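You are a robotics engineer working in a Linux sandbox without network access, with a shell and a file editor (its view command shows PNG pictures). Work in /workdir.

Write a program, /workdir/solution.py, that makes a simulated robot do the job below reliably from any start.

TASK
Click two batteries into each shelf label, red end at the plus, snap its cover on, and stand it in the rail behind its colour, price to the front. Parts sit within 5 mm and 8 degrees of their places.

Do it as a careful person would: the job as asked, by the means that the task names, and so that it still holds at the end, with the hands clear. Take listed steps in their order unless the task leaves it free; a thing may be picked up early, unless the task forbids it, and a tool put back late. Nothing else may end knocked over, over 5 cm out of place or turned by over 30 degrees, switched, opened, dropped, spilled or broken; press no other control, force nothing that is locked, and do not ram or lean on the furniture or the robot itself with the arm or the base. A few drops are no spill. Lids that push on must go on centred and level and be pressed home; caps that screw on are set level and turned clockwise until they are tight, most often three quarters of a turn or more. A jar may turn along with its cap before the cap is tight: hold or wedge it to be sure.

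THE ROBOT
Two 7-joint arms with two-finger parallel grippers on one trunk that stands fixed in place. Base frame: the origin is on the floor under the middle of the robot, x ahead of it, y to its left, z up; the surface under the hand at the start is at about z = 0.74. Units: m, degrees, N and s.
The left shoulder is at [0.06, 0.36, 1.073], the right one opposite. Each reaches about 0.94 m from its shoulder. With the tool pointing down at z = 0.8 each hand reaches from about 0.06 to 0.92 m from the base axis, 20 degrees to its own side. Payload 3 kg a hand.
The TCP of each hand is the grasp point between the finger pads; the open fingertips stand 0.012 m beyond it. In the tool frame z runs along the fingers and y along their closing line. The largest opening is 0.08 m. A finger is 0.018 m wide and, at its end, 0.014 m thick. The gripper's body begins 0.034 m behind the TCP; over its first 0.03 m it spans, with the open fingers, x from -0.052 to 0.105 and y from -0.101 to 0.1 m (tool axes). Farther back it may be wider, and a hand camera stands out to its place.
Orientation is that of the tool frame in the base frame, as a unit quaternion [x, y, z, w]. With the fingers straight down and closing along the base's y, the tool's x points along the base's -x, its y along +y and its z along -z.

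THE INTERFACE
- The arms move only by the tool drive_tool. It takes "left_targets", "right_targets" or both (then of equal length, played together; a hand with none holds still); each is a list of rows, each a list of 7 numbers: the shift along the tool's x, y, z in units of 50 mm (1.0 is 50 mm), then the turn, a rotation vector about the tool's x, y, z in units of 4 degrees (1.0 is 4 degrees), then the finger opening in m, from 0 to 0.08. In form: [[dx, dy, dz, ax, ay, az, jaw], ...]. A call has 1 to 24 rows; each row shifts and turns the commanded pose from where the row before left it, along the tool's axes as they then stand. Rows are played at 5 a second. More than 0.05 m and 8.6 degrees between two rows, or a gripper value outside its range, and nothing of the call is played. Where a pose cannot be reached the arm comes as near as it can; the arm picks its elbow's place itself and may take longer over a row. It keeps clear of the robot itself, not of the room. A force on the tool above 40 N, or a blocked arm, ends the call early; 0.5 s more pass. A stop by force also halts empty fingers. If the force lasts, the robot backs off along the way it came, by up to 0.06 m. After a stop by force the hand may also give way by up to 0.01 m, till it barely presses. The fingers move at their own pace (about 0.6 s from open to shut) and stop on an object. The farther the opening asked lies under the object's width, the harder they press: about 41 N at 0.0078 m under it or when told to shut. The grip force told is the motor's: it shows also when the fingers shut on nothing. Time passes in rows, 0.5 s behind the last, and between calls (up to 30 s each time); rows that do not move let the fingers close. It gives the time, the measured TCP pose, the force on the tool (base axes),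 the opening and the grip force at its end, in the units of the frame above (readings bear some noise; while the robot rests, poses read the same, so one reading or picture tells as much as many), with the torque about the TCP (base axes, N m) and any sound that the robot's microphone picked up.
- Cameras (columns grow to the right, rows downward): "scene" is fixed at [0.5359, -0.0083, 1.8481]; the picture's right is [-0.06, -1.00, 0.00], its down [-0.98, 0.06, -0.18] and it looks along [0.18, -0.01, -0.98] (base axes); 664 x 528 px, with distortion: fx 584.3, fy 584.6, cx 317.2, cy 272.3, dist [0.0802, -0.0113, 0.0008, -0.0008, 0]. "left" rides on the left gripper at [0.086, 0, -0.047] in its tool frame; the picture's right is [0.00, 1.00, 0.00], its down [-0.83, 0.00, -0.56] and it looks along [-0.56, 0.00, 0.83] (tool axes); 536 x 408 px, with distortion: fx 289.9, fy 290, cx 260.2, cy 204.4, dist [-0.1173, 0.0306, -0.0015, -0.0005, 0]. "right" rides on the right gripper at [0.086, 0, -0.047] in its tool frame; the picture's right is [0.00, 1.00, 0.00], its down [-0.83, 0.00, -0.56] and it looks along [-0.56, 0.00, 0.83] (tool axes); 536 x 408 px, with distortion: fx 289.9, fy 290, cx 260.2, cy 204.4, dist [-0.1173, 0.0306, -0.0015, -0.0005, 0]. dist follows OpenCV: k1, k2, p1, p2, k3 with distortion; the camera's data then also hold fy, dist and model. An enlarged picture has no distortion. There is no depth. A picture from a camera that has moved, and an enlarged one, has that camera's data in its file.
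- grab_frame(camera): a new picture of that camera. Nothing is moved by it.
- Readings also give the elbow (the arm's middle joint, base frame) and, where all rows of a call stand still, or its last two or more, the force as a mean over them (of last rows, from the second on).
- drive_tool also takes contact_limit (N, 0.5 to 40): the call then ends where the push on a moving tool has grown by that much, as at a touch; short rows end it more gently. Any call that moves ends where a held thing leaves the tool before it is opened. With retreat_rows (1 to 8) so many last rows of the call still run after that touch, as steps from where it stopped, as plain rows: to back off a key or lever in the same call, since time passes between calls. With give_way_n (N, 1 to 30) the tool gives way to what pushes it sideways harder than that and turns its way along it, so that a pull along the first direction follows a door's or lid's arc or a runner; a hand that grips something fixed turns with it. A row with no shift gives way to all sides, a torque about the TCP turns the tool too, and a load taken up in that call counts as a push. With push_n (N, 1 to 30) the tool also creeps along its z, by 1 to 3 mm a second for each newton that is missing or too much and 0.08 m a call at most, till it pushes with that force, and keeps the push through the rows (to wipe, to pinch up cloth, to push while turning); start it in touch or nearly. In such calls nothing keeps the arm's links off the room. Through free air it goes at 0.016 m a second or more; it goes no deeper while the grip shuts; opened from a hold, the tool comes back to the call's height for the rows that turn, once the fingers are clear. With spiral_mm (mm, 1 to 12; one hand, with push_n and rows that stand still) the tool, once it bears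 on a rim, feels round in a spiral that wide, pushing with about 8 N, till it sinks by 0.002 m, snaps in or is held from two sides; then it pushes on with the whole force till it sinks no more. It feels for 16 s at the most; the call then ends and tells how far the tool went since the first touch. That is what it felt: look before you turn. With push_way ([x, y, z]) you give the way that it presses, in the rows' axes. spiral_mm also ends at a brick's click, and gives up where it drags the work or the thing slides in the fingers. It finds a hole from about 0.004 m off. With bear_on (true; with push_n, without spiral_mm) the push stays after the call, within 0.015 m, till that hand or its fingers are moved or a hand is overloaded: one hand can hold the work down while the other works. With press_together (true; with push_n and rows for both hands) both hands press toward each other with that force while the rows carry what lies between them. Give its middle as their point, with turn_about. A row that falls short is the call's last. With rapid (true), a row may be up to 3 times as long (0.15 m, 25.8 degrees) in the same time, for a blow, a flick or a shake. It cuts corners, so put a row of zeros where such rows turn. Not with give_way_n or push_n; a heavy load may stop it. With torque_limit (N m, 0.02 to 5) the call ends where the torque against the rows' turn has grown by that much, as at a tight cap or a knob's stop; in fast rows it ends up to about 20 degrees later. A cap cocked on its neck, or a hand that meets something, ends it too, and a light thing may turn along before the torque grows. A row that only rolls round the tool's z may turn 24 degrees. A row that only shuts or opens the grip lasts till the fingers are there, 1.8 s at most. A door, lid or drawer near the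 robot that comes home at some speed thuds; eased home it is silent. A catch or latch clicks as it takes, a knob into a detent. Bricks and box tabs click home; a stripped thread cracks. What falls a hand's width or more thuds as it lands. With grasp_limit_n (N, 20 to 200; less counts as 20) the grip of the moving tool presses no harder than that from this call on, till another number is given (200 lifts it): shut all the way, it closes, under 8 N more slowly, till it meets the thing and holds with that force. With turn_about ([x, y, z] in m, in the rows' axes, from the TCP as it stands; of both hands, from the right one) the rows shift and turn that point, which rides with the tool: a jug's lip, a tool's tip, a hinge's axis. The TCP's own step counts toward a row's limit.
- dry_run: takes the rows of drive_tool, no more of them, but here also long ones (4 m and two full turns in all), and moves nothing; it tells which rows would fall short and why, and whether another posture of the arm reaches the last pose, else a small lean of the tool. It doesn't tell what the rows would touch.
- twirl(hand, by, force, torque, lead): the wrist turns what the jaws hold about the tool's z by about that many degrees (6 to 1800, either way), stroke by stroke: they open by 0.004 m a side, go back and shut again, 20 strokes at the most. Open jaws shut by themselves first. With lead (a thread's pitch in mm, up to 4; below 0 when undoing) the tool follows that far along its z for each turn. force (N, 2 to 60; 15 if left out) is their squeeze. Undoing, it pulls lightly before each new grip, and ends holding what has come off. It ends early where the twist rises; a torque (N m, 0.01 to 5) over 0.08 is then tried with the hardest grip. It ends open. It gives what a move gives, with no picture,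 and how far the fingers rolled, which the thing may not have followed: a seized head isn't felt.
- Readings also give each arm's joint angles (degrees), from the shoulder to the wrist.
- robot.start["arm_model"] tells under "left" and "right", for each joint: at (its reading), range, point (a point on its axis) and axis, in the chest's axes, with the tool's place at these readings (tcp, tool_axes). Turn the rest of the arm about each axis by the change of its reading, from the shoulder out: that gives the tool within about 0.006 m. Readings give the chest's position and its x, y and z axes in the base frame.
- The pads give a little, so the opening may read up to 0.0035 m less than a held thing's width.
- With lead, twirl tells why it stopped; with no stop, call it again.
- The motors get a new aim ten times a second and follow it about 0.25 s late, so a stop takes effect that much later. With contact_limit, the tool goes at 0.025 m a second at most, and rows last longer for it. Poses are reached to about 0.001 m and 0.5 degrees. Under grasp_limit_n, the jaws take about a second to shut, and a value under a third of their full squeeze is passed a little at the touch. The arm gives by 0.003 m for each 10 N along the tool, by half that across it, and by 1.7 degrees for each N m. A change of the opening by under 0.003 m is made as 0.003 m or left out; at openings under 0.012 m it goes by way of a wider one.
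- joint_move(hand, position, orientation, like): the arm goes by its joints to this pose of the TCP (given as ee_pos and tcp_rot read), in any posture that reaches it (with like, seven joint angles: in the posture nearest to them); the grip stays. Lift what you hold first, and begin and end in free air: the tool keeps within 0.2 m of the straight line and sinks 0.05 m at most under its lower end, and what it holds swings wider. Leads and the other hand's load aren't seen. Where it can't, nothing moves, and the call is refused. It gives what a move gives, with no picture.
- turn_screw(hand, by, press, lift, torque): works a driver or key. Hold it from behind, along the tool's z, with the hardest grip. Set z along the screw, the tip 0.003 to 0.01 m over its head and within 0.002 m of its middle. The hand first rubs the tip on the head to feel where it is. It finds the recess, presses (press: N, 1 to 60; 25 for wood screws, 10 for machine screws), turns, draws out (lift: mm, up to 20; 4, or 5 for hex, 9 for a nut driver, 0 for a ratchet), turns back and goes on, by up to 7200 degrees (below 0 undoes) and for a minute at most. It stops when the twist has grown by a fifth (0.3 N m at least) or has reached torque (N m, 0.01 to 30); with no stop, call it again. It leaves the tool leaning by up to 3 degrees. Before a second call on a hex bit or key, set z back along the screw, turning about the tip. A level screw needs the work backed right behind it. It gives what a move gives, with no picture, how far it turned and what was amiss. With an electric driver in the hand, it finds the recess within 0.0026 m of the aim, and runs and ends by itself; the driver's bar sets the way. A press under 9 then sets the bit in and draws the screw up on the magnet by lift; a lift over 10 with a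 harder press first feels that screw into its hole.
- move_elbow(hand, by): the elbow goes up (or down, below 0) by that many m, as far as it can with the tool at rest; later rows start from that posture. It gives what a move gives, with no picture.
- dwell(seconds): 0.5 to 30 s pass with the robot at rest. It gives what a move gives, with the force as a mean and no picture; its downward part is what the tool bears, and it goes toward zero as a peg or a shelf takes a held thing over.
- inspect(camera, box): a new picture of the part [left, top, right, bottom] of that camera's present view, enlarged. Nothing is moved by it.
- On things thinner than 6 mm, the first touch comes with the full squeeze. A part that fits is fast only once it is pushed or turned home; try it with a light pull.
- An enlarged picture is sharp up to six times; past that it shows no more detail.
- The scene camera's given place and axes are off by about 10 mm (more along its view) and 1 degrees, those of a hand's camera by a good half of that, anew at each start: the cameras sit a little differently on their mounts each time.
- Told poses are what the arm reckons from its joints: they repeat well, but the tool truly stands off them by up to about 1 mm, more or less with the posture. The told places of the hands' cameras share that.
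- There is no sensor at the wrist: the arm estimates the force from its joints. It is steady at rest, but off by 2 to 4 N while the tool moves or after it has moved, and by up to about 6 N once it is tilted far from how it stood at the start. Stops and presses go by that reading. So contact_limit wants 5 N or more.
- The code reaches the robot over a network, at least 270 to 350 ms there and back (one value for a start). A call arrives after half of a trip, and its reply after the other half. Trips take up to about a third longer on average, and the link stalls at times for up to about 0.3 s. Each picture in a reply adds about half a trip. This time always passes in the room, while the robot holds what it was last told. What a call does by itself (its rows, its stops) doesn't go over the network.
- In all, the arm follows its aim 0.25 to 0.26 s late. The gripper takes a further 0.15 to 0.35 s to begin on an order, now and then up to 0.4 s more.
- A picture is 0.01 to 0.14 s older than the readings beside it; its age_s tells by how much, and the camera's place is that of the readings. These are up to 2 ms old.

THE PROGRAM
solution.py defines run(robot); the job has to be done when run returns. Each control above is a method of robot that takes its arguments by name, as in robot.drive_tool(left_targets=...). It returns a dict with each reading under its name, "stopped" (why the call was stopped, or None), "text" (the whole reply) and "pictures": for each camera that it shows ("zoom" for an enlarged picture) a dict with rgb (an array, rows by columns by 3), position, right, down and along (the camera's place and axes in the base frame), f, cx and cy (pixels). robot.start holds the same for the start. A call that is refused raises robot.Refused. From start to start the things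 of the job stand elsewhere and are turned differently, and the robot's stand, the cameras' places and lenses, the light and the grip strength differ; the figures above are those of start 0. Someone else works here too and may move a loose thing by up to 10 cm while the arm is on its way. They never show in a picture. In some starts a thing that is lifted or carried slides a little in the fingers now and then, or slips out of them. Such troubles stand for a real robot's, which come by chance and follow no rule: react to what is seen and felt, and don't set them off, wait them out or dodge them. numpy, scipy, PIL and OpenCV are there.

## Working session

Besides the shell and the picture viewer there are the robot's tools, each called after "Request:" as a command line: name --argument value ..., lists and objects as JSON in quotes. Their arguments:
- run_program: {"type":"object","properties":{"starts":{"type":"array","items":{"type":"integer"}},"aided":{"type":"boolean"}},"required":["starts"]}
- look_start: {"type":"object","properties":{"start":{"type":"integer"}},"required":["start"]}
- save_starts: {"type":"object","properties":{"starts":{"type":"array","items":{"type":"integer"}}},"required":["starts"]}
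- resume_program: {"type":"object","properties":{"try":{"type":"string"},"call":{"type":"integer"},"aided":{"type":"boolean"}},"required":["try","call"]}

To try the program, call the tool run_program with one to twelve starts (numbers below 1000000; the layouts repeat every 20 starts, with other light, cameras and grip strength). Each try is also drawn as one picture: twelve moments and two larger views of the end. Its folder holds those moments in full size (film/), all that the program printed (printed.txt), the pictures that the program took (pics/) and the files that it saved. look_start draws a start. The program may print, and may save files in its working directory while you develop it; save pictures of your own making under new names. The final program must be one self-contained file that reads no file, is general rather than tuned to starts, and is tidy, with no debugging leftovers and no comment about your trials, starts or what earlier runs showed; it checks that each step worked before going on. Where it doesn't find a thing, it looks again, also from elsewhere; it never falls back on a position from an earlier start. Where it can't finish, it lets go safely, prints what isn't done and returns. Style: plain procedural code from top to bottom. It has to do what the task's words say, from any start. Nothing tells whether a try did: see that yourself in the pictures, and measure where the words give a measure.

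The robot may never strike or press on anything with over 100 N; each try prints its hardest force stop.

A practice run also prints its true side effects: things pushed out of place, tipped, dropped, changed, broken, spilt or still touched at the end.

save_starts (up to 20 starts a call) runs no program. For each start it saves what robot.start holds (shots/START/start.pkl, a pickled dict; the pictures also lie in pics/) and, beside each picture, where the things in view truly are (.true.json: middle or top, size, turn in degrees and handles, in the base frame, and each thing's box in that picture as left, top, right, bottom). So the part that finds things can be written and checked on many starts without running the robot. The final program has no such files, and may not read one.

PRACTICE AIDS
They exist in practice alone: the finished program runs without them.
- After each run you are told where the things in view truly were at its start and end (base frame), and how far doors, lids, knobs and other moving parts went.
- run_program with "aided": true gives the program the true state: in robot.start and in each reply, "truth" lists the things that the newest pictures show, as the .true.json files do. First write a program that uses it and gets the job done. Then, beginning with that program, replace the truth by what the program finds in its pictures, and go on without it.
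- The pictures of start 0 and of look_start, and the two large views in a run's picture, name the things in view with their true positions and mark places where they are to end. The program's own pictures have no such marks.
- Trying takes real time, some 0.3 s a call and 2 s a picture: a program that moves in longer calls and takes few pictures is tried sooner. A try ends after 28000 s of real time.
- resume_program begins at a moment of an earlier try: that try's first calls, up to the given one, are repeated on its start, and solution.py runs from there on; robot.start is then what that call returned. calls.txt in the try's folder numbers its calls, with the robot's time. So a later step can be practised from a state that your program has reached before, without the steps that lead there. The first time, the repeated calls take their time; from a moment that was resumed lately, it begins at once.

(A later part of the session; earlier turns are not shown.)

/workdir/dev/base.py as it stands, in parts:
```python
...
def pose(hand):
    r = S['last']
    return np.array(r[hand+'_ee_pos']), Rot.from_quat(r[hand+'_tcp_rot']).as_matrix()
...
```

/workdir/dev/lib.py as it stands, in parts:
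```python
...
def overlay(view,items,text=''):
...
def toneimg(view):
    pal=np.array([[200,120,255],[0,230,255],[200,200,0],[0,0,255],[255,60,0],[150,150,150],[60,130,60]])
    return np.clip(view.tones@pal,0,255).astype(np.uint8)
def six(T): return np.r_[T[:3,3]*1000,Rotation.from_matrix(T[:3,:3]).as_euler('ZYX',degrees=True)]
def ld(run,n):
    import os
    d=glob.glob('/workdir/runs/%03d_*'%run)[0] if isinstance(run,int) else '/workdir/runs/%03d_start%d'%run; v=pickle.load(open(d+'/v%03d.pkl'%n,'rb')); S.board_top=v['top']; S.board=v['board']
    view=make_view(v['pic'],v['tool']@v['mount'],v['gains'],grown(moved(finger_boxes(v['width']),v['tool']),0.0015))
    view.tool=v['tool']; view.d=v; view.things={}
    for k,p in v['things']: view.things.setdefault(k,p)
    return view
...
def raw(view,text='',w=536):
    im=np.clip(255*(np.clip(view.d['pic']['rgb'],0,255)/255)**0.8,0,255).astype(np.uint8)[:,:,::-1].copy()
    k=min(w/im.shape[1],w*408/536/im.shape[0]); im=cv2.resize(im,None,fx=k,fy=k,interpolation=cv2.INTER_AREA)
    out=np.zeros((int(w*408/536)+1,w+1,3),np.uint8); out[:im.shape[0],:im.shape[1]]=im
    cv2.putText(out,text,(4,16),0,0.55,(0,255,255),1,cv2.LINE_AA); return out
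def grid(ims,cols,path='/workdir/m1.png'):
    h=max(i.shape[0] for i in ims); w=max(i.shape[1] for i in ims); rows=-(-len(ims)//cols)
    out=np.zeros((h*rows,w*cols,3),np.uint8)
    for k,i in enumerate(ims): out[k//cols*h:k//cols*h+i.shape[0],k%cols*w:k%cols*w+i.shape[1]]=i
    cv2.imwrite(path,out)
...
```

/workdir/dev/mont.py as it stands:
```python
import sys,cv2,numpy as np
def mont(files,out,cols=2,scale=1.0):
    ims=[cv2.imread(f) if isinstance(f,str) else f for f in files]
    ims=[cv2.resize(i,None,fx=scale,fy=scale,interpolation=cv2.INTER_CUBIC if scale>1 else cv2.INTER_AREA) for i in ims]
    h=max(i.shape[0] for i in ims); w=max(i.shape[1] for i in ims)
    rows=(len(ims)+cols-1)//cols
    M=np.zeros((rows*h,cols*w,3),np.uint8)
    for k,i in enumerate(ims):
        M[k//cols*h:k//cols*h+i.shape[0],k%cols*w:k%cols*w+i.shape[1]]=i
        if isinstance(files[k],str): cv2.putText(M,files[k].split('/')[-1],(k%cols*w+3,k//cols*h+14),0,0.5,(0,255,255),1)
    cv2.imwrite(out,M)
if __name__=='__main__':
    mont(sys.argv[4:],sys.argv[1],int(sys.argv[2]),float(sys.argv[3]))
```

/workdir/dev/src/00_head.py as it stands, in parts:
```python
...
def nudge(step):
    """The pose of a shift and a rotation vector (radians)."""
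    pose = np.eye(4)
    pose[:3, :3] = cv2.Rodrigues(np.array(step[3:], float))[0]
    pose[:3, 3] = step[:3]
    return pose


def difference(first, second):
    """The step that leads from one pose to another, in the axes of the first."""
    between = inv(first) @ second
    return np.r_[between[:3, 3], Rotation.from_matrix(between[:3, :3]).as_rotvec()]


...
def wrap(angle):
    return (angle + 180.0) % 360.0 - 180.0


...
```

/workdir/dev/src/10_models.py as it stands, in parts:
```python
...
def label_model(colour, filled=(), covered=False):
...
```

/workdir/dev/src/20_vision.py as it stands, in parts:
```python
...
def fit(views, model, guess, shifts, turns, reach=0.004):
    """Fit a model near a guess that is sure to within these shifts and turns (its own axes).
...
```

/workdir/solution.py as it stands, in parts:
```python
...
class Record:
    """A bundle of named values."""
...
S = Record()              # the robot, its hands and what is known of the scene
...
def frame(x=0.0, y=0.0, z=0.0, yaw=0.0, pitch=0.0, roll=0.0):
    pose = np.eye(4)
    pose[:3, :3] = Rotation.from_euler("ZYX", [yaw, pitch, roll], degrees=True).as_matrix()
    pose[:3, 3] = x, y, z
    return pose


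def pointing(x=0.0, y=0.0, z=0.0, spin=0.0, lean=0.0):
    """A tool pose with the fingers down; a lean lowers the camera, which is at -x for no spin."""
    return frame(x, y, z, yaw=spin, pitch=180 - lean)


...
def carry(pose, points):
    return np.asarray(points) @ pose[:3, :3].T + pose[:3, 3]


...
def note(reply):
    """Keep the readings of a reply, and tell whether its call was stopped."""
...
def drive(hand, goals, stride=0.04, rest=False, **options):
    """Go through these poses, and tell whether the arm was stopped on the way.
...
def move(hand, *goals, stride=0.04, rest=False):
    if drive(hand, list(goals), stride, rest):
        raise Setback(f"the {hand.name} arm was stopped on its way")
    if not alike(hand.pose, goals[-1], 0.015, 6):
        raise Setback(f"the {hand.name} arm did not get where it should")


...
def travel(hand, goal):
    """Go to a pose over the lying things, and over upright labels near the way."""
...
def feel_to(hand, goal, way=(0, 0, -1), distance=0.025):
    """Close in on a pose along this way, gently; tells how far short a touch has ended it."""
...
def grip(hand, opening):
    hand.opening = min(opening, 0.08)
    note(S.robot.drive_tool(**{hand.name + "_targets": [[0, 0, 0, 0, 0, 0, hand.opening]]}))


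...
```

```bash
cd /workdir; head -8 runs/013_start13/printed.txt; cd dev; python3 -c "
exec(open('lib.py').read())
ims=[cv2.imread('/workdir/runs/013_start13/x_%s_%s.png'%(t,h)) for h in ('left','right') for t in 'abd']
ims=[np.clip(255*(i/255)**0.6,0,255).astype(np.uint8) for i in ims]
grid(ims,3)"
```

```text
start t 300.6 stopped None []
    left [0.5233, 0.0298, 0.8729] [0.627, 0.625, -0.329, 0.329] F [0.7, 0.4, 1.5] T [0.18, 0.06, 0.11] w 0.0588 30.2
    right [0.5226, 0.0047, 0.8946] [-0.647, 0.654, 0.275, 0.279] F [0.7, 0.8, -2.1] T [0.19, 0.35, 0.69] w 0.0592 31.0
dwell t 301.9 stopped None []
    left [0.5233, 0.0298, 0.8729] [0.627, 0.625, -0.329, 0.329] F [0.7, 0.4, 1.5] T [0.16, 0.05, 0.1] w 0.0588 29.1
    right [0.5226, 0.0047, 0.8946] [-0.647, 0.654, 0.275, 0.279] F [0.8, 0.7, -2.2] T [0.2, 0.37, 0.7] w 0.0592 31.0
    cam left [0.52 0.12 0.83]
    cam right [ 0.52 -0.09  0.87]
```

View /workdir/m1.png

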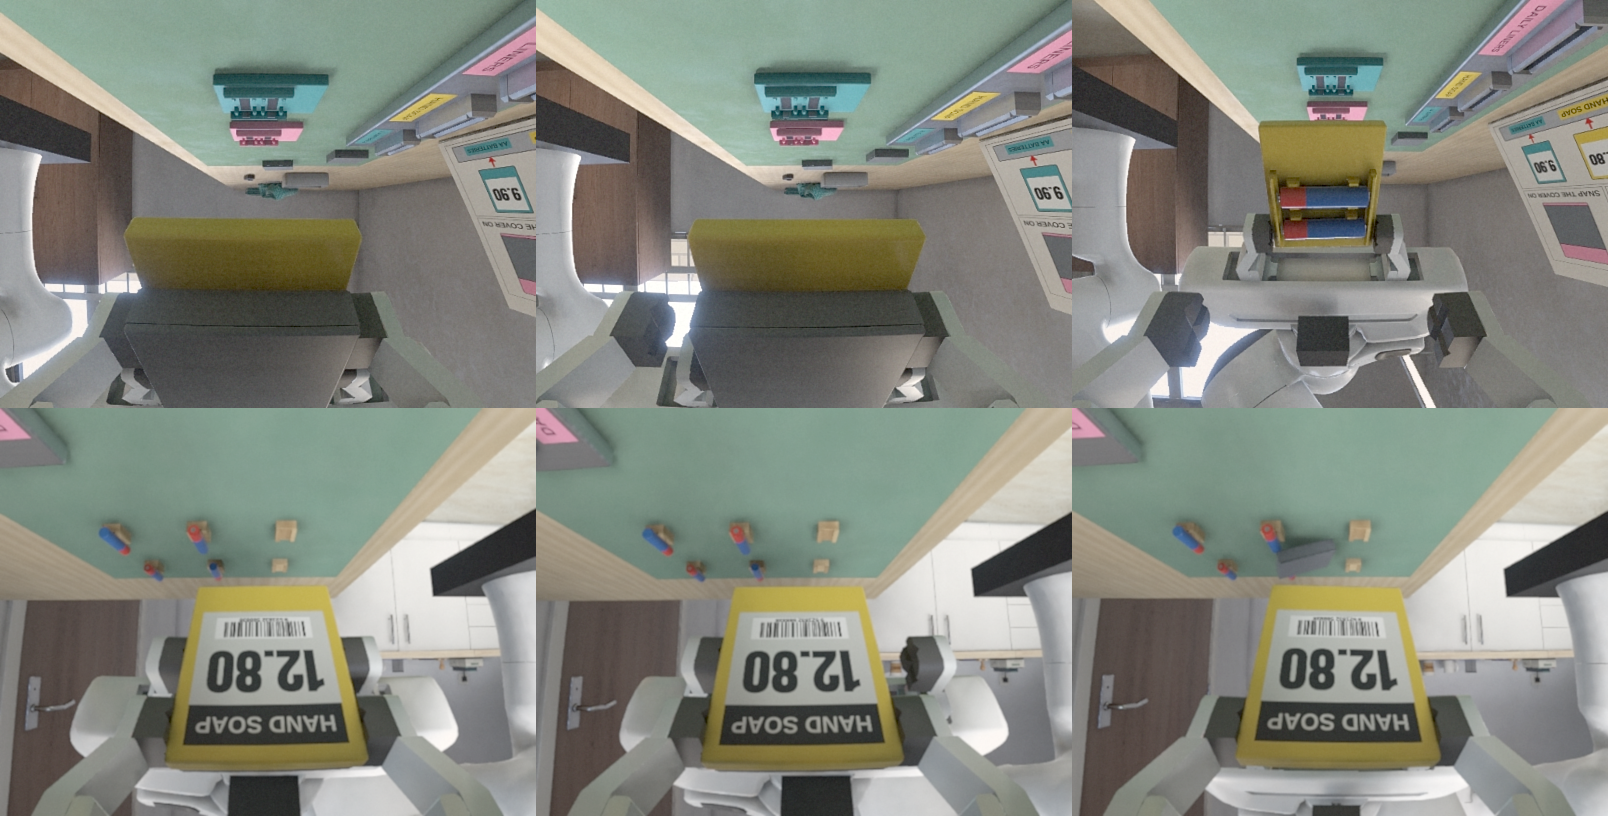

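```bash
cd /workdir/dev; python3 -c "
exec(open('lib.py').read())
g=lambda i:np.clip(255*(i/255)**0.45,0,255).astype(np.uint8)
i=cv2.imread('/workdir/runs/013_start13/x_d_left.png'); j=cv2.imread('/workdir/runs/013_start13/x_b_right.png');k=cv2.imread('/workdir/runs/013_start13/x_a_right.png')
s=cv2.imread('/workdir/start0/pics/000_right.png')
up=lambda i:cv2.resize(g(i),None,fx=4.2,fy=4.2,interpolation=cv2.INTER_CUBIC)
grid([up(i[280:380,50:160]),up(i[280:380,340:450]),up(j[210:310,330:440]),up(s[280:380,50:160]),up(s[280:380,370:480]),up(k[280:380,330:440])],3)"
```

```text
(no output)
```

View /workdir/m1.png

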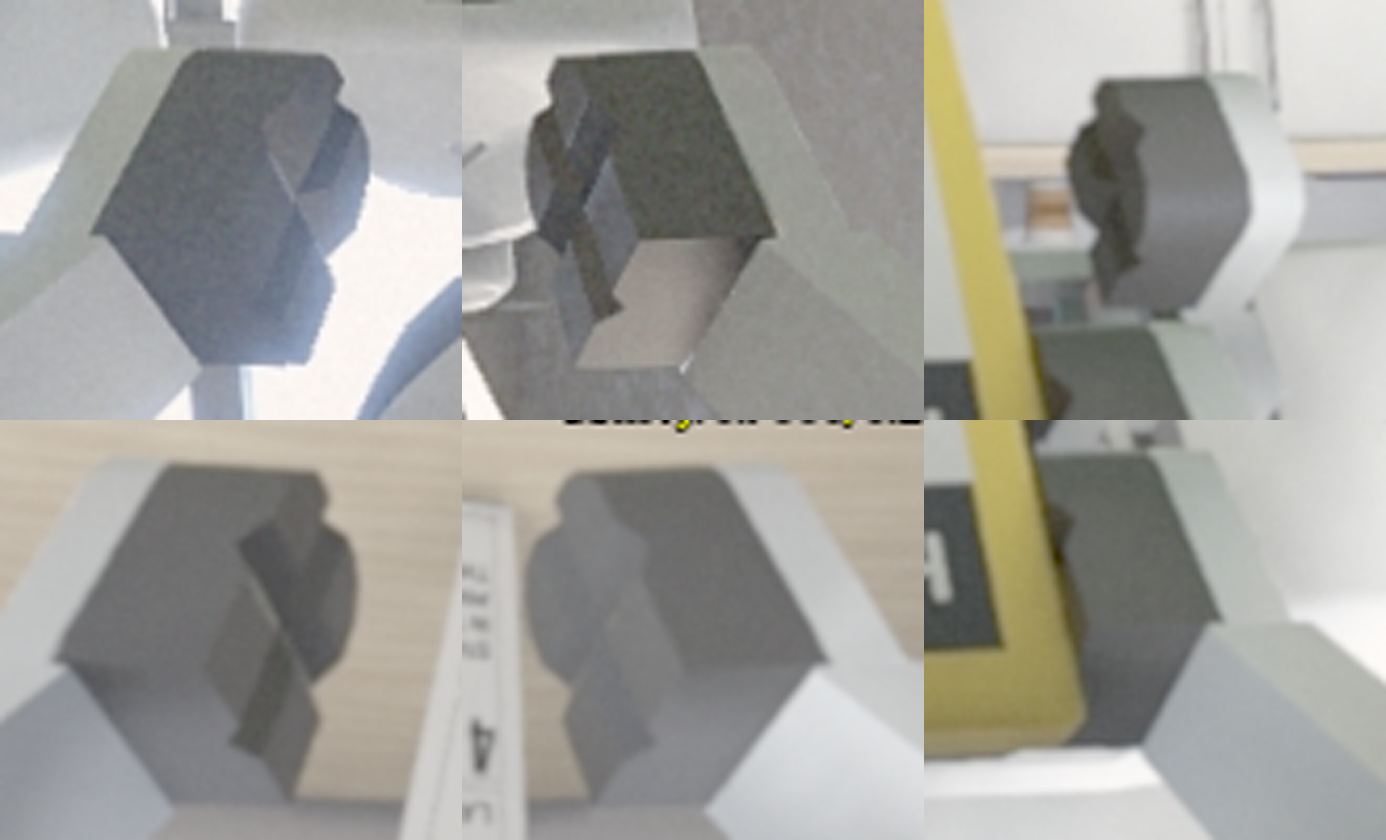

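```bash
cd /workdir; cat dev/src/*.py > solution.py; cat >> solution.py <<'E'


def run(robot):
    np.set_printoptions(precision=1, suppress=True, linewidth=200)
    S.robot, S.snapped, S.board_top = robot, False, 0.7479
    S.left, S.right = S.hands = [Record(name=name, side=side, shoulder=np.array([0.06, 0.36 * side, 1.073]), opening=0.067,
               load=None, parked=False, level=None, gains=None) for name, side in (("left", 1), ("right", -1))]
    note(robot.start)
    L = S.left
    f = open('log.txt', 'w')
    def where():
        r = robot.grab_frame(camera='left')
        t = min([t for t in r['truth'] if t['name'] == 'shelf label'], key=lambda t: norm(np.array(t['centre']) - L.pose[:3, 3]))
        return carry(inv(L.pose), t['centre']) * 1000, t['yaw']
    base = L.pose.copy()
    n = 0
    for dx, dz, dy in [(0, 0, 0)] * 3 + [(0, z, y) for z in (-1, 1, 2, 3, 4, 6, 8) for y in (0, 2)] + [(x, z, 0) for x in (8, 16, 27, -10) for z in (0, 2)]:
        if n:
            move(L, base @ frame(dx / 1000, dy / 1000, -dz / 1000), stride=0.01, rest=True)
        n += 1
        grip(L, 0); w = L.width
        grip(L, 0.075); w2 = L.width
        p, yaw = where()
        print(dx, dz, dy, 'w', w, w2, 'label in tool', p, yaw, 'STUCK' if abs(p[1]) > 4 else '', file=f, flush=True)
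        if abs(p[1]) > 4:
            for k in range(3):
                grip(L, 0); w = L.width
                grip(L, 0.075)
                p, yaw = where()
                print('   again', w, p, yaw, file=f, flush=True)
                if abs(p[1]) < 4: break
E
```

```text
(no output)
```

Request:
resume_program --try "012_start13" --call 149 --aided true

```text
start 13: the program ran to its end; ended at 441 s after 123 calls; force stops 0; side effects: none; picture: runs/014_start13/film.png
truly, at the start (base frame, m): shelf label middle [0.536, -0.21, 0.755], turned 90.0 degrees; shelf label middle [0.536, 0.01, 0.755], turned 90.0 degrees; shelf label middle [0.536, -0.1, 0.755], turned 90.0 degrees; battery middle [0.663, 0.26, 0.761], turned -90.0 degrees; battery middle [0.663, 0.16, 0.761], turned 90.0 degrees; battery cover middle [0.673, -0.36, 0.755], turned -90.0 degrees; battery middle [0.583, 0.26, 0.761], turned 90.0 degrees; battery middle [0.583, 0.16, 0.761], turned -90.0 degrees; battery cover middle [0.567, -0.467, 0.755], turned -173.0 degrees; battery middle [0.503, 0.26, 0.761], turned -90.0 degrees; battery middle [0.503, 0.16, 0.761], turned 90.0 degrees; battery cover middle [0.493, -0.36, 0.755], turned -90.0 degrees; green kit board middle [0.583, -0.1, 0.749], turned -90.0 degrees; label rail middle [0.678, -0.1, 0.761], turned -90.0 degrees; shelf label leaflet middle [0.921, -0.101, 0.873], turned -100.0 degrees
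truly, at the end (base frame, m): shelf label middle [0.536, -0.21, 0.755], turned 90.0 degrees; shelf label middle [0.524, 0.008, 0.755], turned -178.0 degrees; shelf label middle [0.536, -0.1, 0.755], turned 90.0 degrees; battery middle [0.663, 0.26, 0.761], turned -90.0 degrees; battery middle [0.663, 0.16, 0.761], turned 90.0 degrees; battery cover middle [0.673, -0.36, 0.755], turned -90.0 degrees; battery middle [0.583, 0.16, 0.761], turned -90.0 degrees; battery cover middle [0.567, -0.467, 0.755], turned -173.0 degrees; battery cover middle [0.525, 0.0, 0.763], turned 2.0 degrees; green kit board middle [0.583, -0.1, 0.749], turned -90.0 degrees; label rail middle [0.678, -0.1, 0.761], turned -90.0 degrees; shelf label leaflet middle [0.921, -0.101, 0.873], turned -100.0 degrees; security tag middle [0.498, -0.79, 0.75], turned -110.0 degrees
```

```bash
cd /workdir; cat $(ls -d runs/* | tail -1)/log.txt
```

```text
0 0 0 w 0.0592 0.0751 label in tool [-2.9 -0.4  7.3] -180.0 
0 0 0 w 0.0592 0.0751 label in tool [-3.3  0.1  6.2] -180.0 
0 0 0 w 0.0592 0.0751 label in tool [-3.4 -0.7  7.1] -179.0 
0 -1 0 w 0.0588 0.0751 label in tool [-4.4  0.   6.5] -179.0 
0 -1 2 w 0.0592 0.0751 label in tool [-4.2  0.1  6.5] -179.0 
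0 1 0 w 0.0588 0.0751 label in tool [-3.2 -0.4  7.6] -179.0 
0 1 2 w 0.0588 0.0751 label in tool [-3.8 -0.5  8.5] -179.0 
0 2 0 w 0.0588 0.0751 label in tool [-4.4  0.2  8.7] -178.0 
0 2 2 w 0.0588 0.0751 label in tool [-4.7 -0.7  9.4] -179.0 
0 3 0 w 0.0585 0.0747 label in tool [-3.8 -0.3 10.4] -179.0 
0 3 2 w 0.0592 0.0751 label in tool [-3.8 -0.2  9.6] -179.0 
0 4 0 w 0.0585 0.0747 label in tool [-4.9 -0.5 10.9] -179.0 
0 4 2 w 0.0585 0.0747 label in tool [-6.1  0.2 11.9] -180.0 
0 6 0 w 0.0585 0.0755 label in tool [-5.5 -0.8 12.7] -178.0 
0 6 2 w 0.0585 0.0747 label in tool [-7.3  7.1 12.9] -179.0 STUCK
   again 0.0585 [-8.4  8.2 12.9] -178.0
   again 0.0585 [-8.4  7.2 12.9] -178.0
   again 0.0588 [-8.2  7.6 12.9] -178.0
0 8 0 w 0.0588 0.0747 label in tool [-8.  -5.2 15. ] -174.0 STUCK
   again 0.0585 [-10.1  -0.2  15.1] -178.0
0 8 2 w 0.0585 0.0755 label in tool [-10.3   0.6  15.2] -179.0 
8 0 0 w 0.0592 0.0751 label in tool [-18.9   0.1   7.5] -178.0 
8 2 0 w 0.0592 0.0751 label in tool [-18.5   0.1   8.6] -178.0 
16 0 0 w 0.0585 0.0747 label in tool [-26.9  -0.3   7.8] -178.0 
16 2 0 w 0.0585 0.0747 label in tool [-27.   -0.3   8.6] -178.0 
27 0 0 w 0.0581 0.0751 label in tool [-37.1  -1.7   6.9] -177.0 
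27 2 0 w 0.0577 0.0747 label in tool [-37.9   0.2   9. ] -179.0 
-10 0 0 w 0.0588 0.0747 label in tool [-0.6  7.5  5.5] -178.0 STUCK
   again 0.0588 [-0.6  7.8  6.7] -178.0
   again 0.0592 [-0.7  7.7  6.9] -178.0
   again 0.0592 [-0.9  7.7  7. ] -178.0
-10 2 0 w 0.0592 0.0751 label in tool [-0.4  7.7  6.6] -178.0 STUCK
   again 0.0592 [-0.3 -0.2  7.9] -178.0
```

```bash
cd /workdir; cat dev/src/*.py > solution.py; cat >> solution.py <<'E'


def run(robot):
    np.set_printoptions(precision=1, suppress=True, linewidth=200)
    S.robot, S.snapped, S.board_top = robot, False, 0.7479
    S.left, S.right = S.hands = [Record(name=name, side=side, shoulder=np.array([0.06, 0.36 * side, 1.073]), opening=0.067,
               load=None, parked=False, level=None, gains=None) for name, side in (("left", 1), ("right", -1))]
    S.labels = []
    note(robot.start)
    L, R = S.hands
    f = open('log.txt', 'w')
    def jaw(h, o, **k):
        h.opening = o
        r = robot.drive_tool(**{h.name + '_targets': [[0, 0, 0, 0, 0, 0, o]]}, **k); note(r)
        if 'heard' in r['text']: print([l for l in r['text'].split('\n') if 'heard' in l], file=f, flush=True)
        return r
    def side(r): return (np.array(r['left_wrist_force']) - np.array(r['right_wrist_force'])) @ L.pose[:3, 1] / 2
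    jaw(L, 0.056)
    hold = inv(pointing(0.003, 0, 0.0143, 180))
    move(L, frame(z=0.03) @ L.pose)
    meeting = frame(0.523, 0.016, 0.868, yaw=90, pitch=55)
    travel(L, meeting @ inv(hold))
    lab = L.pose @ hold
    grasp = frame(-0.029, 0, 0.006, pitch=-90) @ pointing(lean=12)
    R.opening = 0.08
    travel(R, lab @ grasp @ frame(z=-0.06))
    R.opening = 0.067
    feel_to(R, lab @ grasp, (lab @ grasp)[:3, 2])
    jaw(R, 0.056)
    r = jaw(L, 0.067); zero = side(r); print('zero', zero, L.width, R.width, file=f, flush=True)
    base = L.pose.copy()
    rng = np.random.default_rng(1)
    count = {}
    for n in range(200):
        mode = ('full', 'limit', 'ask', 'limit+ask')[n % 4]
        if n % 4 == 0:
            d = rng.uniform((-12, -1.5, 0), (3, 1.5, 6))
            move(L, base @ frame(d[0] / 1000, d[1] / 1000, -d[2] / 1000), stride=0.01)
        r = jaw(L, 0.056 if 'ask' in mode else 0, grasp_limit_n=20 if 'limit' in mode else 200)
        w, g = L.width, r['left_grip_force']
        r = jaw(L, 0.067); s = side(r) - zero
        stuck = abs(s) > 3
        count.setdefault(mode, []).append(stuck)
        print(n, mode, d, 'w', w, g, L.width, 'side %.1f' % s, 'STUCK' if stuck else '', file=f, flush=True)
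        k = 0
        while abs(s) > 3 and k < 12:
            how = ('regrip', 'wide', 'shear x', 'push y', 'twist', 'shear z')[k % 6]; k += 1
            here = L.pose.copy()
            if how == 'regrip': jaw(L, 0, grasp_limit_n=200)
            if how == 'wide': jaw(L, 0.08)
            if how == 'shear x': drive(L, [here @ frame(0.003), here @ frame(-0.003), here], 0.003)
            if how == 'shear z': drive(L, [here @ frame(z=0.003), here], 0.003)
            if how == 'push y': drive(L, [here @ frame(y=0.006), here @ frame(y=-0.006), here], 0.003)
            if how == 'twist': drive(L, [here @ frame(yaw=3), here @ frame(yaw=-3), here], 0.003)
            s = side(jaw(L, 0.067)) - zero
            print('    ', how, 'side %.1f' % s, file=f, flush=True)
        if abs(s) > 3 or w < 0.05: break
    print({k: (sum(v), len(v)) for k, v in count.items()}, file=f, flush=True)
E
```

```text
(no output)
```

Request:
resume_program --try "012_start13" --call 149 --aided true

```text
start 13: the program ran to its end; ended at 384 s after 64 calls; force stops 0; side effects: el yellow is still touched; picture: runs/015_start13/film.png
truly, at the start (base frame, m): shelf label middle [0.536, -0.21, 0.755], turned 90.0 degrees; shelf label middle [0.536, 0.01, 0.755], turned 90.0 degrees; shelf label middle [0.536, -0.1, 0.755], turned 90.0 degrees; battery middle [0.663, 0.26, 0.761], turned -90.0 degrees; battery middle [0.663, 0.16, 0.761], turned 90.0 degrees; battery cover middle [0.673, -0.36, 0.755], turned -90.0 degrees; battery middle [0.583, 0.26, 0.761], turned 90.0 degrees; battery middle [0.583, 0.16, 0.761], turned -90.0 degrees; battery cover middle [0.567, -0.467, 0.755], turned -173.0 degrees; battery middle [0.503, 0.26, 0.761], turned -90.0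 degrees; battery middle [0.503, 0.16, 0.761], turned 90.0 degrees; battery cover middle [0.493, -0.36, 0.755], turned -90.0 degrees; green kit board middle [0.583, -0.1, 0.749], turned -90.0 degrees; label rail middle [0.678, -0.1, 0.761], turned -90.0 degrees; shelf label leaflet middle [0.921, -0.101, 0.873], turned -100.0 degrees
truly, at the end (base frame, m): shelf label middle [0.522, 0.025, 0.877], turned -180.0 degrees; shelf label middle [0.536, -0.1, 0.755], turned 90.0 degrees; battery middle [0.663, 0.26, 0.761], turned -90.0 degrees; battery middle [0.663, 0.16, 0.761], turned 90.0 degrees; battery cover middle [0.673, -0.36, 0.755], turned -90.0 degrees; battery middle [0.583, 0.26, 0.761], turned 90.0 degrees; battery middle [0.583, 0.184, 0.758], turned -89.0 degrees; battery cover middle [0.567, -0.467, 0.755], turned -173.0 degrees; battery middle [0.522, 0.031, 0.879], turned -180.0 degrees; battery middle [0.522, 0.017, 0.895], turned -179.0 degrees; battery cover middle [0.56, 0.11, 0.755], turned -37.0 degrees; green kit board middle [0.583, -0.1, 0.749], turned -90.0 degrees; label rail middle [0.678, -0.1, 0.761], turned -90.0 degrees; shelf label leaflet middle [0.921, -0.101, 0.873], turned -100.0 degrees
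```

```bash
cd /workdir; f=$(ls -d runs/* | tail -1)/log.txt; head -9 $f; grep -e STUCK -e '^  ' -e heard -e '{' $f | head -70
```

```text
zero 1.4558640786412869 0.0662 0.0588
0 full [-4.3  1.4  0.9] w 0.0588 30.7 0.0662 side -0.4 
1 limit [-4.3  1.4  0.9] w 0.0588 18.0 0.0662 side -1.0 
2 ask [-4.3  1.4  0.9] w 0.0588 18.4 0.0662 side -1.3 
3 limit+ask [-4.3  1.4  0.9] w 0.0588 18.8 0.0662 side -1.5 
4 full [ 2.2 -0.6  2.5] w 0.0588 30.6 0.0662 side 0.6 
5 limit [ 2.2 -0.6  2.5] w 0.0588 18.5 0.0662 side 0.2 
6 ask [ 2.2 -0.6  2.5] w 0.0588 18.1 0.0662 side 0.7 
7 limit+ask [ 2.2 -0.6  2.5] w 0.0588 18.6 0.0662 side 0.6 
['heard: pop']
12 full [-11.6   0.8   3.2] w 0.0585 30.9 0.067 side -7.7 STUCK
     regrip side -5.4
     wide side -5.4
     shear x side -4.7
     push y side -5.6
     twist side -5.2
     shear z side -5.9
     regrip side -5.5
     wide side -5.5
     shear x side -5.1
     push y side -5.3
     twist side -5.3
     shear z side -5.0
{'full': (np.int64(1), 4), 'limit': (np.int64(0), 3), 'ask': (np.int64(0), 3), 'limit+ask': (np.int64(0), 3)}
```

```bash
cd /workdir; cat dev/src/*.py > solution.py; cat >> solution.py <<'E'


def run(robot):
    np.set_printoptions(precision=1, suppress=True, linewidth=200)
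    S.robot, S.snapped, S.board_top = robot, False, 0.7479
    S.left, S.right = S.hands = [Record(name=name, side=side, shoulder=np.array([0.06, 0.36 * side, 1.073]), opening=0.067,
               load=None, parked=False, level=None, gains=None) for name, side in (("left", 1), ("right", -1))]
    note(robot.start)
    L = S.left
    f = open('log.txt', 'w')
    def jaw(h, o, **k):
        h.opening = o
        r = robot.drive_tool(**{h.name + '_targets': [[0, 0, 0, 0, 0, 0, o]]}, **k); note(r)
        if 'heard' in r['text']: print([l for l in r['text'].split('\n') if 'heard' in l], file=f, flush=True)
        return r
    def where():
        r = robot.inspect(camera='left', box=[200, 200, 330, 330]) if 0 else robot.grab_frame(camera='left')
        t = min([t for t in r['truth'] if t['name'] == 'shelf label'], key=lambda t: norm(np.array(t['centre']) - L.pose[:3, 3]))
        return carry(inv(L.pose), t['centre']) * 1000, t
    rng = np.random.default_rng(2)
    count = {}
    p, t = where()
    for n in range(180):
        mode = ('full', 'limit', 'ask')[n % 3]
        d = rng.uniform((-18, -1, 0), (4, 1, 7))
        d[1] = (0.524 - t['centre'][0]) * -500 + d[1] if abs(t['centre'][0] - 0.524) < 0.004 else np.sign(t['centre'][0] - 0.524) * 2.5
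        L.opening = 0.069
        move(L, frame(*t['centre'][:2], 0.7479, t['yaw'] - 90) @ pointing(d[0] / 1000, d[1] / 1000, 0.0143 + d[2] / 1000, 180), stride=0.02)
        r = jaw(L, 0.0562 if 'ask' in mode else 0, grasp_limit_n=20 if 'limit' in mode else 200)
        w, g = L.width, r['left_grip_force']
        jaw(L, 0.071)
        p, t = where()
        stuck = abs(p[1]) > 3.5
        count.setdefault(mode, []).append(int(stuck))
        print(n, mode, d, 'w', w, g, 'in tool', p, 'STUCK' if stuck else '', file=f, flush=True)
        k = 0
        while abs(p[1]) > 3.5 and k < 15:
            how = ('down', 'regrip', 'up regrip', 'twist', 'shear')[k % 5]; k += 1
            here = L.pose.copy()
            if how == 'down': drive(L, [here @ frame(z=0.002), here], 0.002)
            if how == 'regrip': jaw(L, 0, grasp_limit_n=200)
            if how == 'up regrip': drive(L, [here @ frame(z=-0.002)], 0.002); jaw(L, 0, grasp_limit_n=200); drive(L, [here], 0.002)
            if how == 'twist': drive(L, [here @ frame(pitch=4), here @ frame(pitch=-4), here], 0.003)
            if how == 'shear': drive(L, [here @ frame(roll=3), here @ frame(roll=-3), here], 0.003)
            if 'regrip' not in how: jaw(L, 0.0562, grasp_limit_n=20)
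            jaw(L, 0.071)
            p, t = where()
            print('    ', how, p, file=f, flush=True)
        if abs(p[1]) > 3.5 or w < 0.05: break
    print({k: (sum(v), len(v)) for k, v in count.items()}, file=f, flush=True)
E
```

```text
(no output)
```

Request:
resume_program --try "012_start13" --call 149 --aided true

```text
start 13: the program ran to its end; ended at 960 s after 561 calls; force stops 1, the hardest at 40 N; side effects: el cover2 is still touched; picture: runs/016_start13/film.png
truly, at the start (base frame, m): shelf label middle [0.536, -0.21, 0.755], turned 90.0 degrees; shelf label middle [0.536, 0.01, 0.755], turned 90.0 degrees; shelf label middle [0.536, -0.1, 0.755], turned 90.0 degrees; battery middle [0.663, 0.26, 0.761], turned -90.0 degrees; battery middle [0.663, 0.16, 0.761], turned 90.0 degrees; battery cover middle [0.673, -0.36, 0.755], turned -90.0 degrees; battery middle [0.583, 0.26, 0.761], turned 90.0 degrees; battery middle [0.583, 0.16, 0.761], turned -90.0 degrees; battery cover middle [0.567, -0.467, 0.755], turned -173.0 degrees; battery middle [0.503, 0.26, 0.761], turned -90.0 degrees; battery middle [0.503, 0.16, 0.761], turned 90.0 degrees; battery cover middle [0.493, -0.36, 0.755], turned -90.0 degrees; green kit board middle [0.583, -0.1, 0.749], turned -90.0 degrees; label rail middle [0.678, -0.1, 0.761], turned -90.0 degrees; shelf label leaflet middle [0.921, -0.101, 0.873], turned -100.0 degrees
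truly, at the end (base frame, m): shelf label middle [0.536, -0.21, 0.755], turned 90.0 degrees; shelf label middle [0.529, 0.016, 0.755], turned -180.0 degrees; shelf label middle [0.536, -0.1, 0.755], turned 90.0 degrees; battery middle [0.663, 0.26, 0.761], turned -90.0 degrees; battery middle [0.663, 0.16, 0.761], turned 90.0 degrees; battery cover middle [0.673, -0.36, 0.755], turned -90.0 degrees; battery middle [0.583, 0.16, 0.761], turned -90.0 degrees; battery cover middle [0.567, -0.467, 0.755], turned -173.0 degrees; battery cover middle [0.529, 0.008, 0.765], turned 0.0 degrees; green kit board middle [0.583, -0.1, 0.749], turned -90.0 degrees; label rail middle [0.678, -0.1, 0.761], turned -90.0 degrees; shelf label leaflet middle [0.921, -0.101, 0.873], turned -100.0 degrees; security tag middle [0.498, -0.79, 0.75], turned -110.0 degrees
```

```bash
cd /workdir; f=$(ls -d runs/* | tail -1)/log.txt; head -6 $f; grep -e STUCK -e '^  ' -e heard -e '{' $f | head -70
```

```text
0 full [-12.2   0.1   5.7] w 0.0585 31.1 in tool [12.3 -0.  13.2] 
1 limit [-16.    0.7   5.1] w 0.0588 17.9 in tool [15.7 -0.  11.7] 
2 ask [-13.9  -0.9   1.9] w 0.0588 18.1 in tool [14.  -0.7  9.8] 
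3 full [-3.5  0.1  1.1] w 0.0588 30.8 in tool [ 3.8 -0.6  8.1] 
4 limit [-8.5 -0.2  3. ] w 0.0588 18.4 in tool [ 8.1 -0.5 10. ] 
5 ask [-4.1  0.4  4.8] w 0.0588 18.1 in tool [ 4.6 -0.4 12.1] 
12 full [-6.6  0.2  6. ] w 0.0585 31.0 in tool [ 7.  -6.7 13.1] STUCK
     down [ 7.  -1.7 12.9]
['heard: pop']
21 full [-15.5  -1.    5.8] w 0.0585 31.2 in tool [15.8  5.8 13.9] STUCK
     down [15.9  0.8 13.6]
49 limit [ 0.  -0.8  6.8] w 0.0585 18.1 in tool [ 0.  -6.1 14.1] STUCK
     down [ 0.4 -0.2 14.2]
56 ask [ 3.4 -1.   1.8] w 0.0588 18.7 in tool [-3.6  5.6  8.8] STUCK
     down [-3.7  5.2  8.7]
     regrip [-3.7  5.3  8.7]
     up regrip [-3.5  5.4  8.7]
     twist [-3.8  5.9  8.5]
     shear [-3.7  6.2  8.9]
     down [-3.7  6.   8.5]
     regrip [-3.7  6.1  8.5]
     up regrip [-3.7  6.2  8.4]
     twist [-4.   6.2  8.4]
     shear [-4.9  0.2  7.9]
72 full [1.6 0.9 1.2] w 0.0585 31.2 in tool [-3.1 -5.5  8.7] STUCK
     down [-1.9 -5.7  8.3]
     regrip [-2.  -5.8  8.3]
     up regrip [-2.9 -5.4  8.3]
     twist [-2.7 -5.7  8.4]
     shear [-2.3 -5.6  8.4]
     down [-2.  -0.5  8.2]
105 full [3.  0.6 0.9] w 0.0592 30.8 in tool [-1.3  4.3  8.5] STUCK
     down [-1.5  5.6  8.2]
     regrip [-2.5  5.7  8.3]
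     up regrip [-2.3  5.6 10.3]
     twist [-1.7  5.5  7.9]
     shear [-2.5  5.4  8.1]
     down [-1.5  5.5  8. ]
     regrip [-2.5  5.6  8. ]
     up regrip [-2.6  5.5  8. ]
     twist [-2.6  5.4  8.3]
     shear [-1.7  5.9  8.3]
     down [-1.9  5.3  8.3]
     regrip [-1.9  5.3  8.3]
     up regrip [-2.1  5.7  8.3]
     twist [-1.6  5.8  8.5]
     shear [-1.9  5.5  8.2]
{'full': (4, 36), 'limit': (1, 35), 'ask': (1, 35)}
```

```bash
cd /workdir; grep -B3 -A3 pop runs/016_start13/log.txt; python3 - <<'E'
import re,numpy as np
rows=[];pop=0
for l in open('/workdir/runs/016_start13/log.txt'):
    if 'pop' in l: pop=1
    m=re.match(r'(\d+) (\w+) \[(.*?)\].*in tool \[(.*?)\] ?(STUCK)?',l)
    if m:
        d=list(map(float,m[3].split())); p=list(map(float,m[4].split()))
        rows.append((d[2]-1.5*pop,p[2]-1.5*pop,d[0],m[2],bool(m[5]),pop))
for lo in np.arange(-1.5,7.5,0.75):
    r=[x for x in rows if lo<=x[0]<lo+0.75]; print('%.2f'%lo,len(r),sum(x[4] for x in r),[(round(x[0],1),x[2],x[3]) for x in r if x[4]])
E
```

```text
18 full [-9.5  0.4  4.1] w 0.0585 31.0 in tool [ 9.3 -0.6 11.5] 
19 limit [-1.2 -1.2  1.4] w 0.0592 18.6 in tool [ 1.2 -0.   8.5] 
20 ask [-14.2  -1.1   4.2] w 0.0588 18.7 in tool [14.2 -0.3 11. ] 
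['heard: pop']
21 full [-15.5  -1.    5.8] w 0.0585 31.2 in tool [15.8  5.8 13.9] STUCK
     down [15.9  0.8 13.6]
22 limit [-15.8   0.9   3.4] w 0.0588 18.7 in tool [16.4 -0.  10.4] 
-1.50 10 0 []
-0.75 11 2 [(-0.3, 1.6, 'full'), (-0.6, 3.0, 'full')]
0.00 14 1 [(0.3, 3.4, 'ask')]
0.75 6 0 []
1.50 9 0 []
2.25 10 0 []
3.00 14 0 []
3.75 13 1 [(4.3, -15.5, 'full')]
4.50 13 0 []
5.25 5 1 [(5.3, 0.0, 'limit')]
6.00 1 1 [(6.0, -6.6, 'full')]
6.75 0 0 []
```

```bash
cd /workdir; grep -B22 'cover cannot be set down' runs/012_start10/log.txt | grep -v inspect | cut -c1-330; cd dev; python3 -c "
exec(open('lib.py').read())
v=ld((12,0),74); M=label_model('pink',[0,1],True); g=v.things['pink label']
p,s=fit([v],M,g,(0.005,)*3,(3,5,3),0.006); print(s,six(inv(g)@p))
t=toneimg(v)
w=ld((12,10),48) 
grid([raw(v),t,overlay(v,[(M,p)])],3)"
```

```text
[199 374s]      press z 788.7 F 1.3
[200 378s]   * drive_tool ['left_targets'] None ['heard: snap']
[200 378s]      press z 779.5 F 7.9
[201 379s]      press z 794.8 F 1.0
[203 381s] look 46 left q [39. 47.  1. 84. -1. 49. 39.]
[203 381s]   sight teal label [ 585.3 -103.   748.7   88.6   -0.     0. ] err [-0.7 -1.   1.2] trueyaw 180.0 tilt 0 [0.91, 0.87]
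[203 381s] == add_cover teal label
[205 383s] look 47 left q [ 30.  34.   0. 110.   0.  36.  29.]
[207 385s] look 48 left q [ 33.  38.   0. 103.  -0.  39.  33.]
[207 385s]   sight cover [577.8   5.9 757.2  91.6  -0.8   0.1] err [-1.2 -1.2  1.2] trueyaw 3.0 tilt 0 [0.91]
[211 392s]   feel short 0.7 off [ 0.2  0.1 -0.7  0.4  0.3  0.1] F 1.3
[212 394s]   closed left cover 0.0533
[213 395s]   way left margin 1.00 grasp [  0.   0.  16.  90.   0. 180.] seat [ 585.1 -111.   758.2   88.6   -0.     0. ]
[215 398s] look 49 left q [40. 48.  1. 83. -1. 49. 40.]
[215 398s]   load cover change [-0.6 -0.3  0.3 -0.1  0.4  0.1] [ 610.8 -111.9  813.9   89.1    0.6   -0.1] err [-1.2 -1.8  1.9] trueyaw 0.0 tilt 1 [0.55] w 0.0533
[215 398s]   sight teal label [ 585.6 -103.1  748.7   88.9    0.     0. ] err [-0.4 -1.1  1.2] trueyaw 180.0 tilt 0 [0.91, 0.92]
[217 401s]   * drive_tool ['left_targets'] stopped in row 4 (left hand): the force on the tool changed by as much as was asked; the commanded pose now lies on the row's line, as far along as the tool got ["stopped in row 4 (left hand): the force on the tool changed by as much as was asked; the commanded pose now lies on the row'
[217 401s]   feel short 17.1 off [ -0.2   0.2 -17.1   0.2   0.    0. ] F 2.5
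[217 401s] !! SETBACK the cover cannot be set down [0.91, 0.92]
0.5906976744186047 [-1.23 -0.04 -0.32  0.26  0.47  0.15]
```

View /workdir/m1.png

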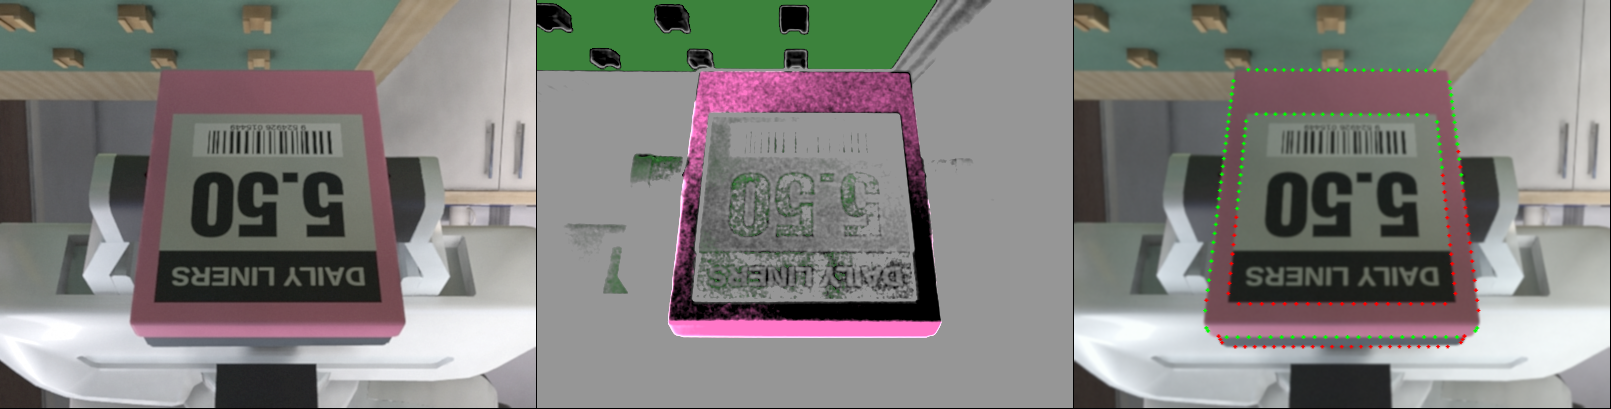

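```bash
cd /workdir/dev; cat > t12.py <<'E'
exec(open('lib.py').read())
# hue / strength histogram of reddish pixels over all saved views
H=np.zeros((60,20))
for f in sorted(glob.glob('/workdir/runs/01[12]_*/v*.pkl')):
    v=pickle.load(open(f,'rb')); rgb=cv2.GaussianBlur(v['pic']['rgb'].astype(np.float32),(0,0),0.8)*v['gains']
    hue=cv2.cvtColor(rgb,cv2.COLOR_RGB2HSV)[...,0]; peak=rgb.max(2)+6; st=(peak-6-rgb.min(2))/peak
    g=np.abs(cv2.Laplacian(cv2.GaussianBlur(st,(0,0),1),cv2.CV_32F))<0.01
    H+=np.histogram2d(wrap(hue)[g],st[g],bins=(np.linspace(-75,45,61),np.linspace(0,1,21)))[0]
print('     '+' '.join('%3d'%(5*i) for i in range(20)))
for i in range(12,58): print('%4d '%(-75+2*i)+' '.join('%3s'%('%.0f'%(10*np.log10(x)) if x>30 else '.') for x in H[i]))
E
python3 t12.py
cat > t13.py <<'E'
exec(open('lib.py').read())
rng=np.random.default_rng(0)
M=frame(0.086,0,-0.047,90,0,-34.2)
def sim(specs):
    out=[]
    for k in range(150):
        obs=[]
        for spin,lean,dist,aside in specs:
            T=frame(pitch=-lean)@pointing(z=dist,spin=spin)@frame(y=aside)
            Tt=T@nudge(np.r_[rng.normal(0,0.0003,3),rng.normal(0,0.001,3)])
            obs.append((T,inv(Tt@M)@nudge(rng.normal(0,1,6)*[1e-4,1e-4,3e-4,.006,.006,.002])))
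        def err(s):
            return np.concatenate([difference(nudge(s[6:]),T@M@nudge(s[:6])@o)/[3e-4,3e-4,4e-4,.006,.006,.0025] for T,o in obs]+[s[:3]/0.02,s[3:6]/0.05])
        s=least_squares(err,np.zeros(12),x_scale=1e-3).x
        E=M@nudge(s[:6])@inv(M)
        out.append(np.r_[1000*(carry(E,(0.025,0,0.07))-(0.025,0,0.07)),1000*E[:3,3],six(E)[3:]])
    return np.sqrt((np.array(out)**2).mean(0))
for specs in ([(0,0,.17,0),(0,-18,.085,0),(0,18,.09,0),(80,0,.07,0),(-80,0,.07,0)],
  [(0,0,.13,.07),(0,0,.13,-.07),(0,-18,.085,0),(0,18,.09,0),(80,0,.07,0),(-80,0,.07,0)],
  [(0,0,.16,.08),(0,-18,.085,-.05),(0,18,.09,0.05),(0,0,.16,-.08),(80,0,.07,0),(-80,0,.07,0)],
  [(0,0,.16,.08),(0,0,.16,-.08),(0,-20,.085,0),(0,20,.09,0),(90,0,.07,0),(-90,0,.07,0),(0,0,.07,0)]):
    print(sim(specs))
E
python3 t13.py
```

```text
       0   5  10  15  20  25  30  35  40  45  50  55  60  65  70  75  80  85  90  95
 -51  35  28  29  30  26  17   .   .   .   .   .   .   .   .   .   .   .   .   .   .
 -49  36  28  30  31  29  21   .   .   .   .   .   .   .   .   .   .   .   .   .   .
 -47  36  29  30  33  31  23   .   .   .   .   .   .   .   .   .   .   .   .   .   .
 -45  36  28  29  34  32  26   .   .   .   .   .   .   .   .   .   .   .   .   .   .
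 -43  36  27  29  36  33  28   .   .   .   .   .   .   .   .   .   .   .   .   .   .
 -41  36  27  29  36  35  29  17   .   .   .   .   .   .   .   .   .   .   .   .   .
 -39  36  26  28  35  36  31  23   .  19   .   .   .   .   .   .   .   .   .   .   .
 -37  36  26  27  34  36  33  26  19  19   .   .   .   .   .   .   .   .   .   .   .
 -35  36  26  27  32  35  33  30  26  22  15   .   .   .   .   .   .   .   .   .   .
 -33  36  25  27  31  35  34  34  31  22  17   .   .   .   .   .   .   .   .   .   .
 -31  36  26  27  31  35  34  37  35  26  18   .   .   .   .   .   .   .   .   .   .
 -29  36  26  26  31  34  34  40  41  35  20   .   .   .   .   .   .   .   .   .   .
 -27  36  25  26  31  34  35  44  51  48  24  18   .   .   .   .   .   .   .   .   .
 -25  36  25  25  31  35  39  48  57  57  35  24   .   .   .   .   .   .   .   .   .
 -23  36  25  25  30  35  36  45  52  54  46  33  23  18   .   .   .   .   .   .   .
 -21  36  24  26  30  36  36  38  43  48  48  41  33  17   .   .   .   .   .   .   .
 -19  36  25  25  29  35  36  36  38  43  44  41  37  30   .   .   .   .   .   .   .
 -17  36  24  26  29  34  34  30  37  33  37  35  34  32  20   .   .   .   .   .   .
 -15  36  25  26  28  32  29  32  43  27  30  32  27  23   .   .   .   .   .   .   .
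 -13  36  25  26  27  31  26  29  40  26  26  31  30  22  16   .   .   .   .   .   .
 -11  36  25  25  27  30  24  30  39  25  24  30  33  24  15   .   .   .   .   .   .
  -9  36  25  25  27  27  23  27  38  24  22  25  32  30   .   .   .   .   .   .   .
  -7  36  25  25  27  26  25  28  35  25  20  21  29  33  23  19   .   .   .   .   .
  -5  36  25  25  25  26  26  27  28  27  25  22  28  35  33  22   .   .   .   .   .
  -3  36  25  24  24  26  26  26  27  27  28  28  28  35  38  31  18   .   .   .   .
  -1  36  25  24  23  25  24  25  26  27  29  30  34  40  44  45  34   .   .   .   .
   1  36  25  23  23  24  22  22  22  24  25  25  29  36  42  47  46  22   .   .   .
   3  36  26  23  23  23  23  20  21  21  22  24  28  31  35  38  38  23   .   .   .
   5  37  27  24  26  24  23  20  21  22  22  26  29  29  31  31  31  23   .   .   .
   7  37  27  25  31  27  22  17  21  23  25  28  28  27  26  27  27  19   .   .   .
   9  37  28  26  35  32  24  19  25  26  25  26  23  24  23  25  26  16   .   .   .
  11  37  30  27  38  37  28  23  26  26  26  23  22  20  20  24  24  16   .   .   .
  13  38  31  27  38  39  32  27  26  24  22  21  22  19  21  22  23   .   .   .   .
  15  38  32  27  38  39  35  32  28  21  20  21  21  18  20  22  22  15   .   .   .
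  17  38  33  27  37  39  38  37  33  26  21  21  21  19  21  25  21   .   .   .   .
  19  38  35  27  35  37  40  41  39  33  21  20  22  21  23  26  22   .   .   .   .
  21  38  36  29  32  35  40  43  41  35  21  20  22  23  24  26  25   .   .   .   .
  23  38  37  29  29  34  39  42  39  30  19  20  22  23  26  27  29   .   .   .   .
  25  38  38  31  28  32  36  40  37  24  19  19  22  24  27  28  29  15   .   .   .
  27  39  38  33  28  30  33  37  33  22  19  20  23  24  27  28  29   .   .   .   .
  29  39  39  34  29  30  33  34  30  22  20  20  22  24  25  28  28  17   .   .   .
  31  40  40  37  34  32  35  39  36  30  21  19  22  24  25  28  26  21   .   .   .
  33  40  41  39  40  39  44  44  42  39  23  19  22  23  25  28  25  27   .   .   .
  35  41  44  40  44  51  58  47  43  37  23  20  25  24  25  27  26  24  17   .   .
  37  41  47  40  45  60  63  47  40  33  21  26  37  24  25  27  28  29  21   .   .
  39  42  49  41  44  60  60  42  38  32  22  27  29  25  27  29  32  31  30   .   .
[0.19 0.42 0.64 0.31 0.31 0.64 0.73 0.17 0.17]
[0.19 0.22 0.72 0.32 0.28 0.71 0.2  0.18 0.14]
[0.21 0.21 0.94 0.33 0.24 0.94 0.16 0.15 0.11]
[0.18 0.2  0.68 0.26 0.25 0.67 0.19 0.13 0.11]
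```

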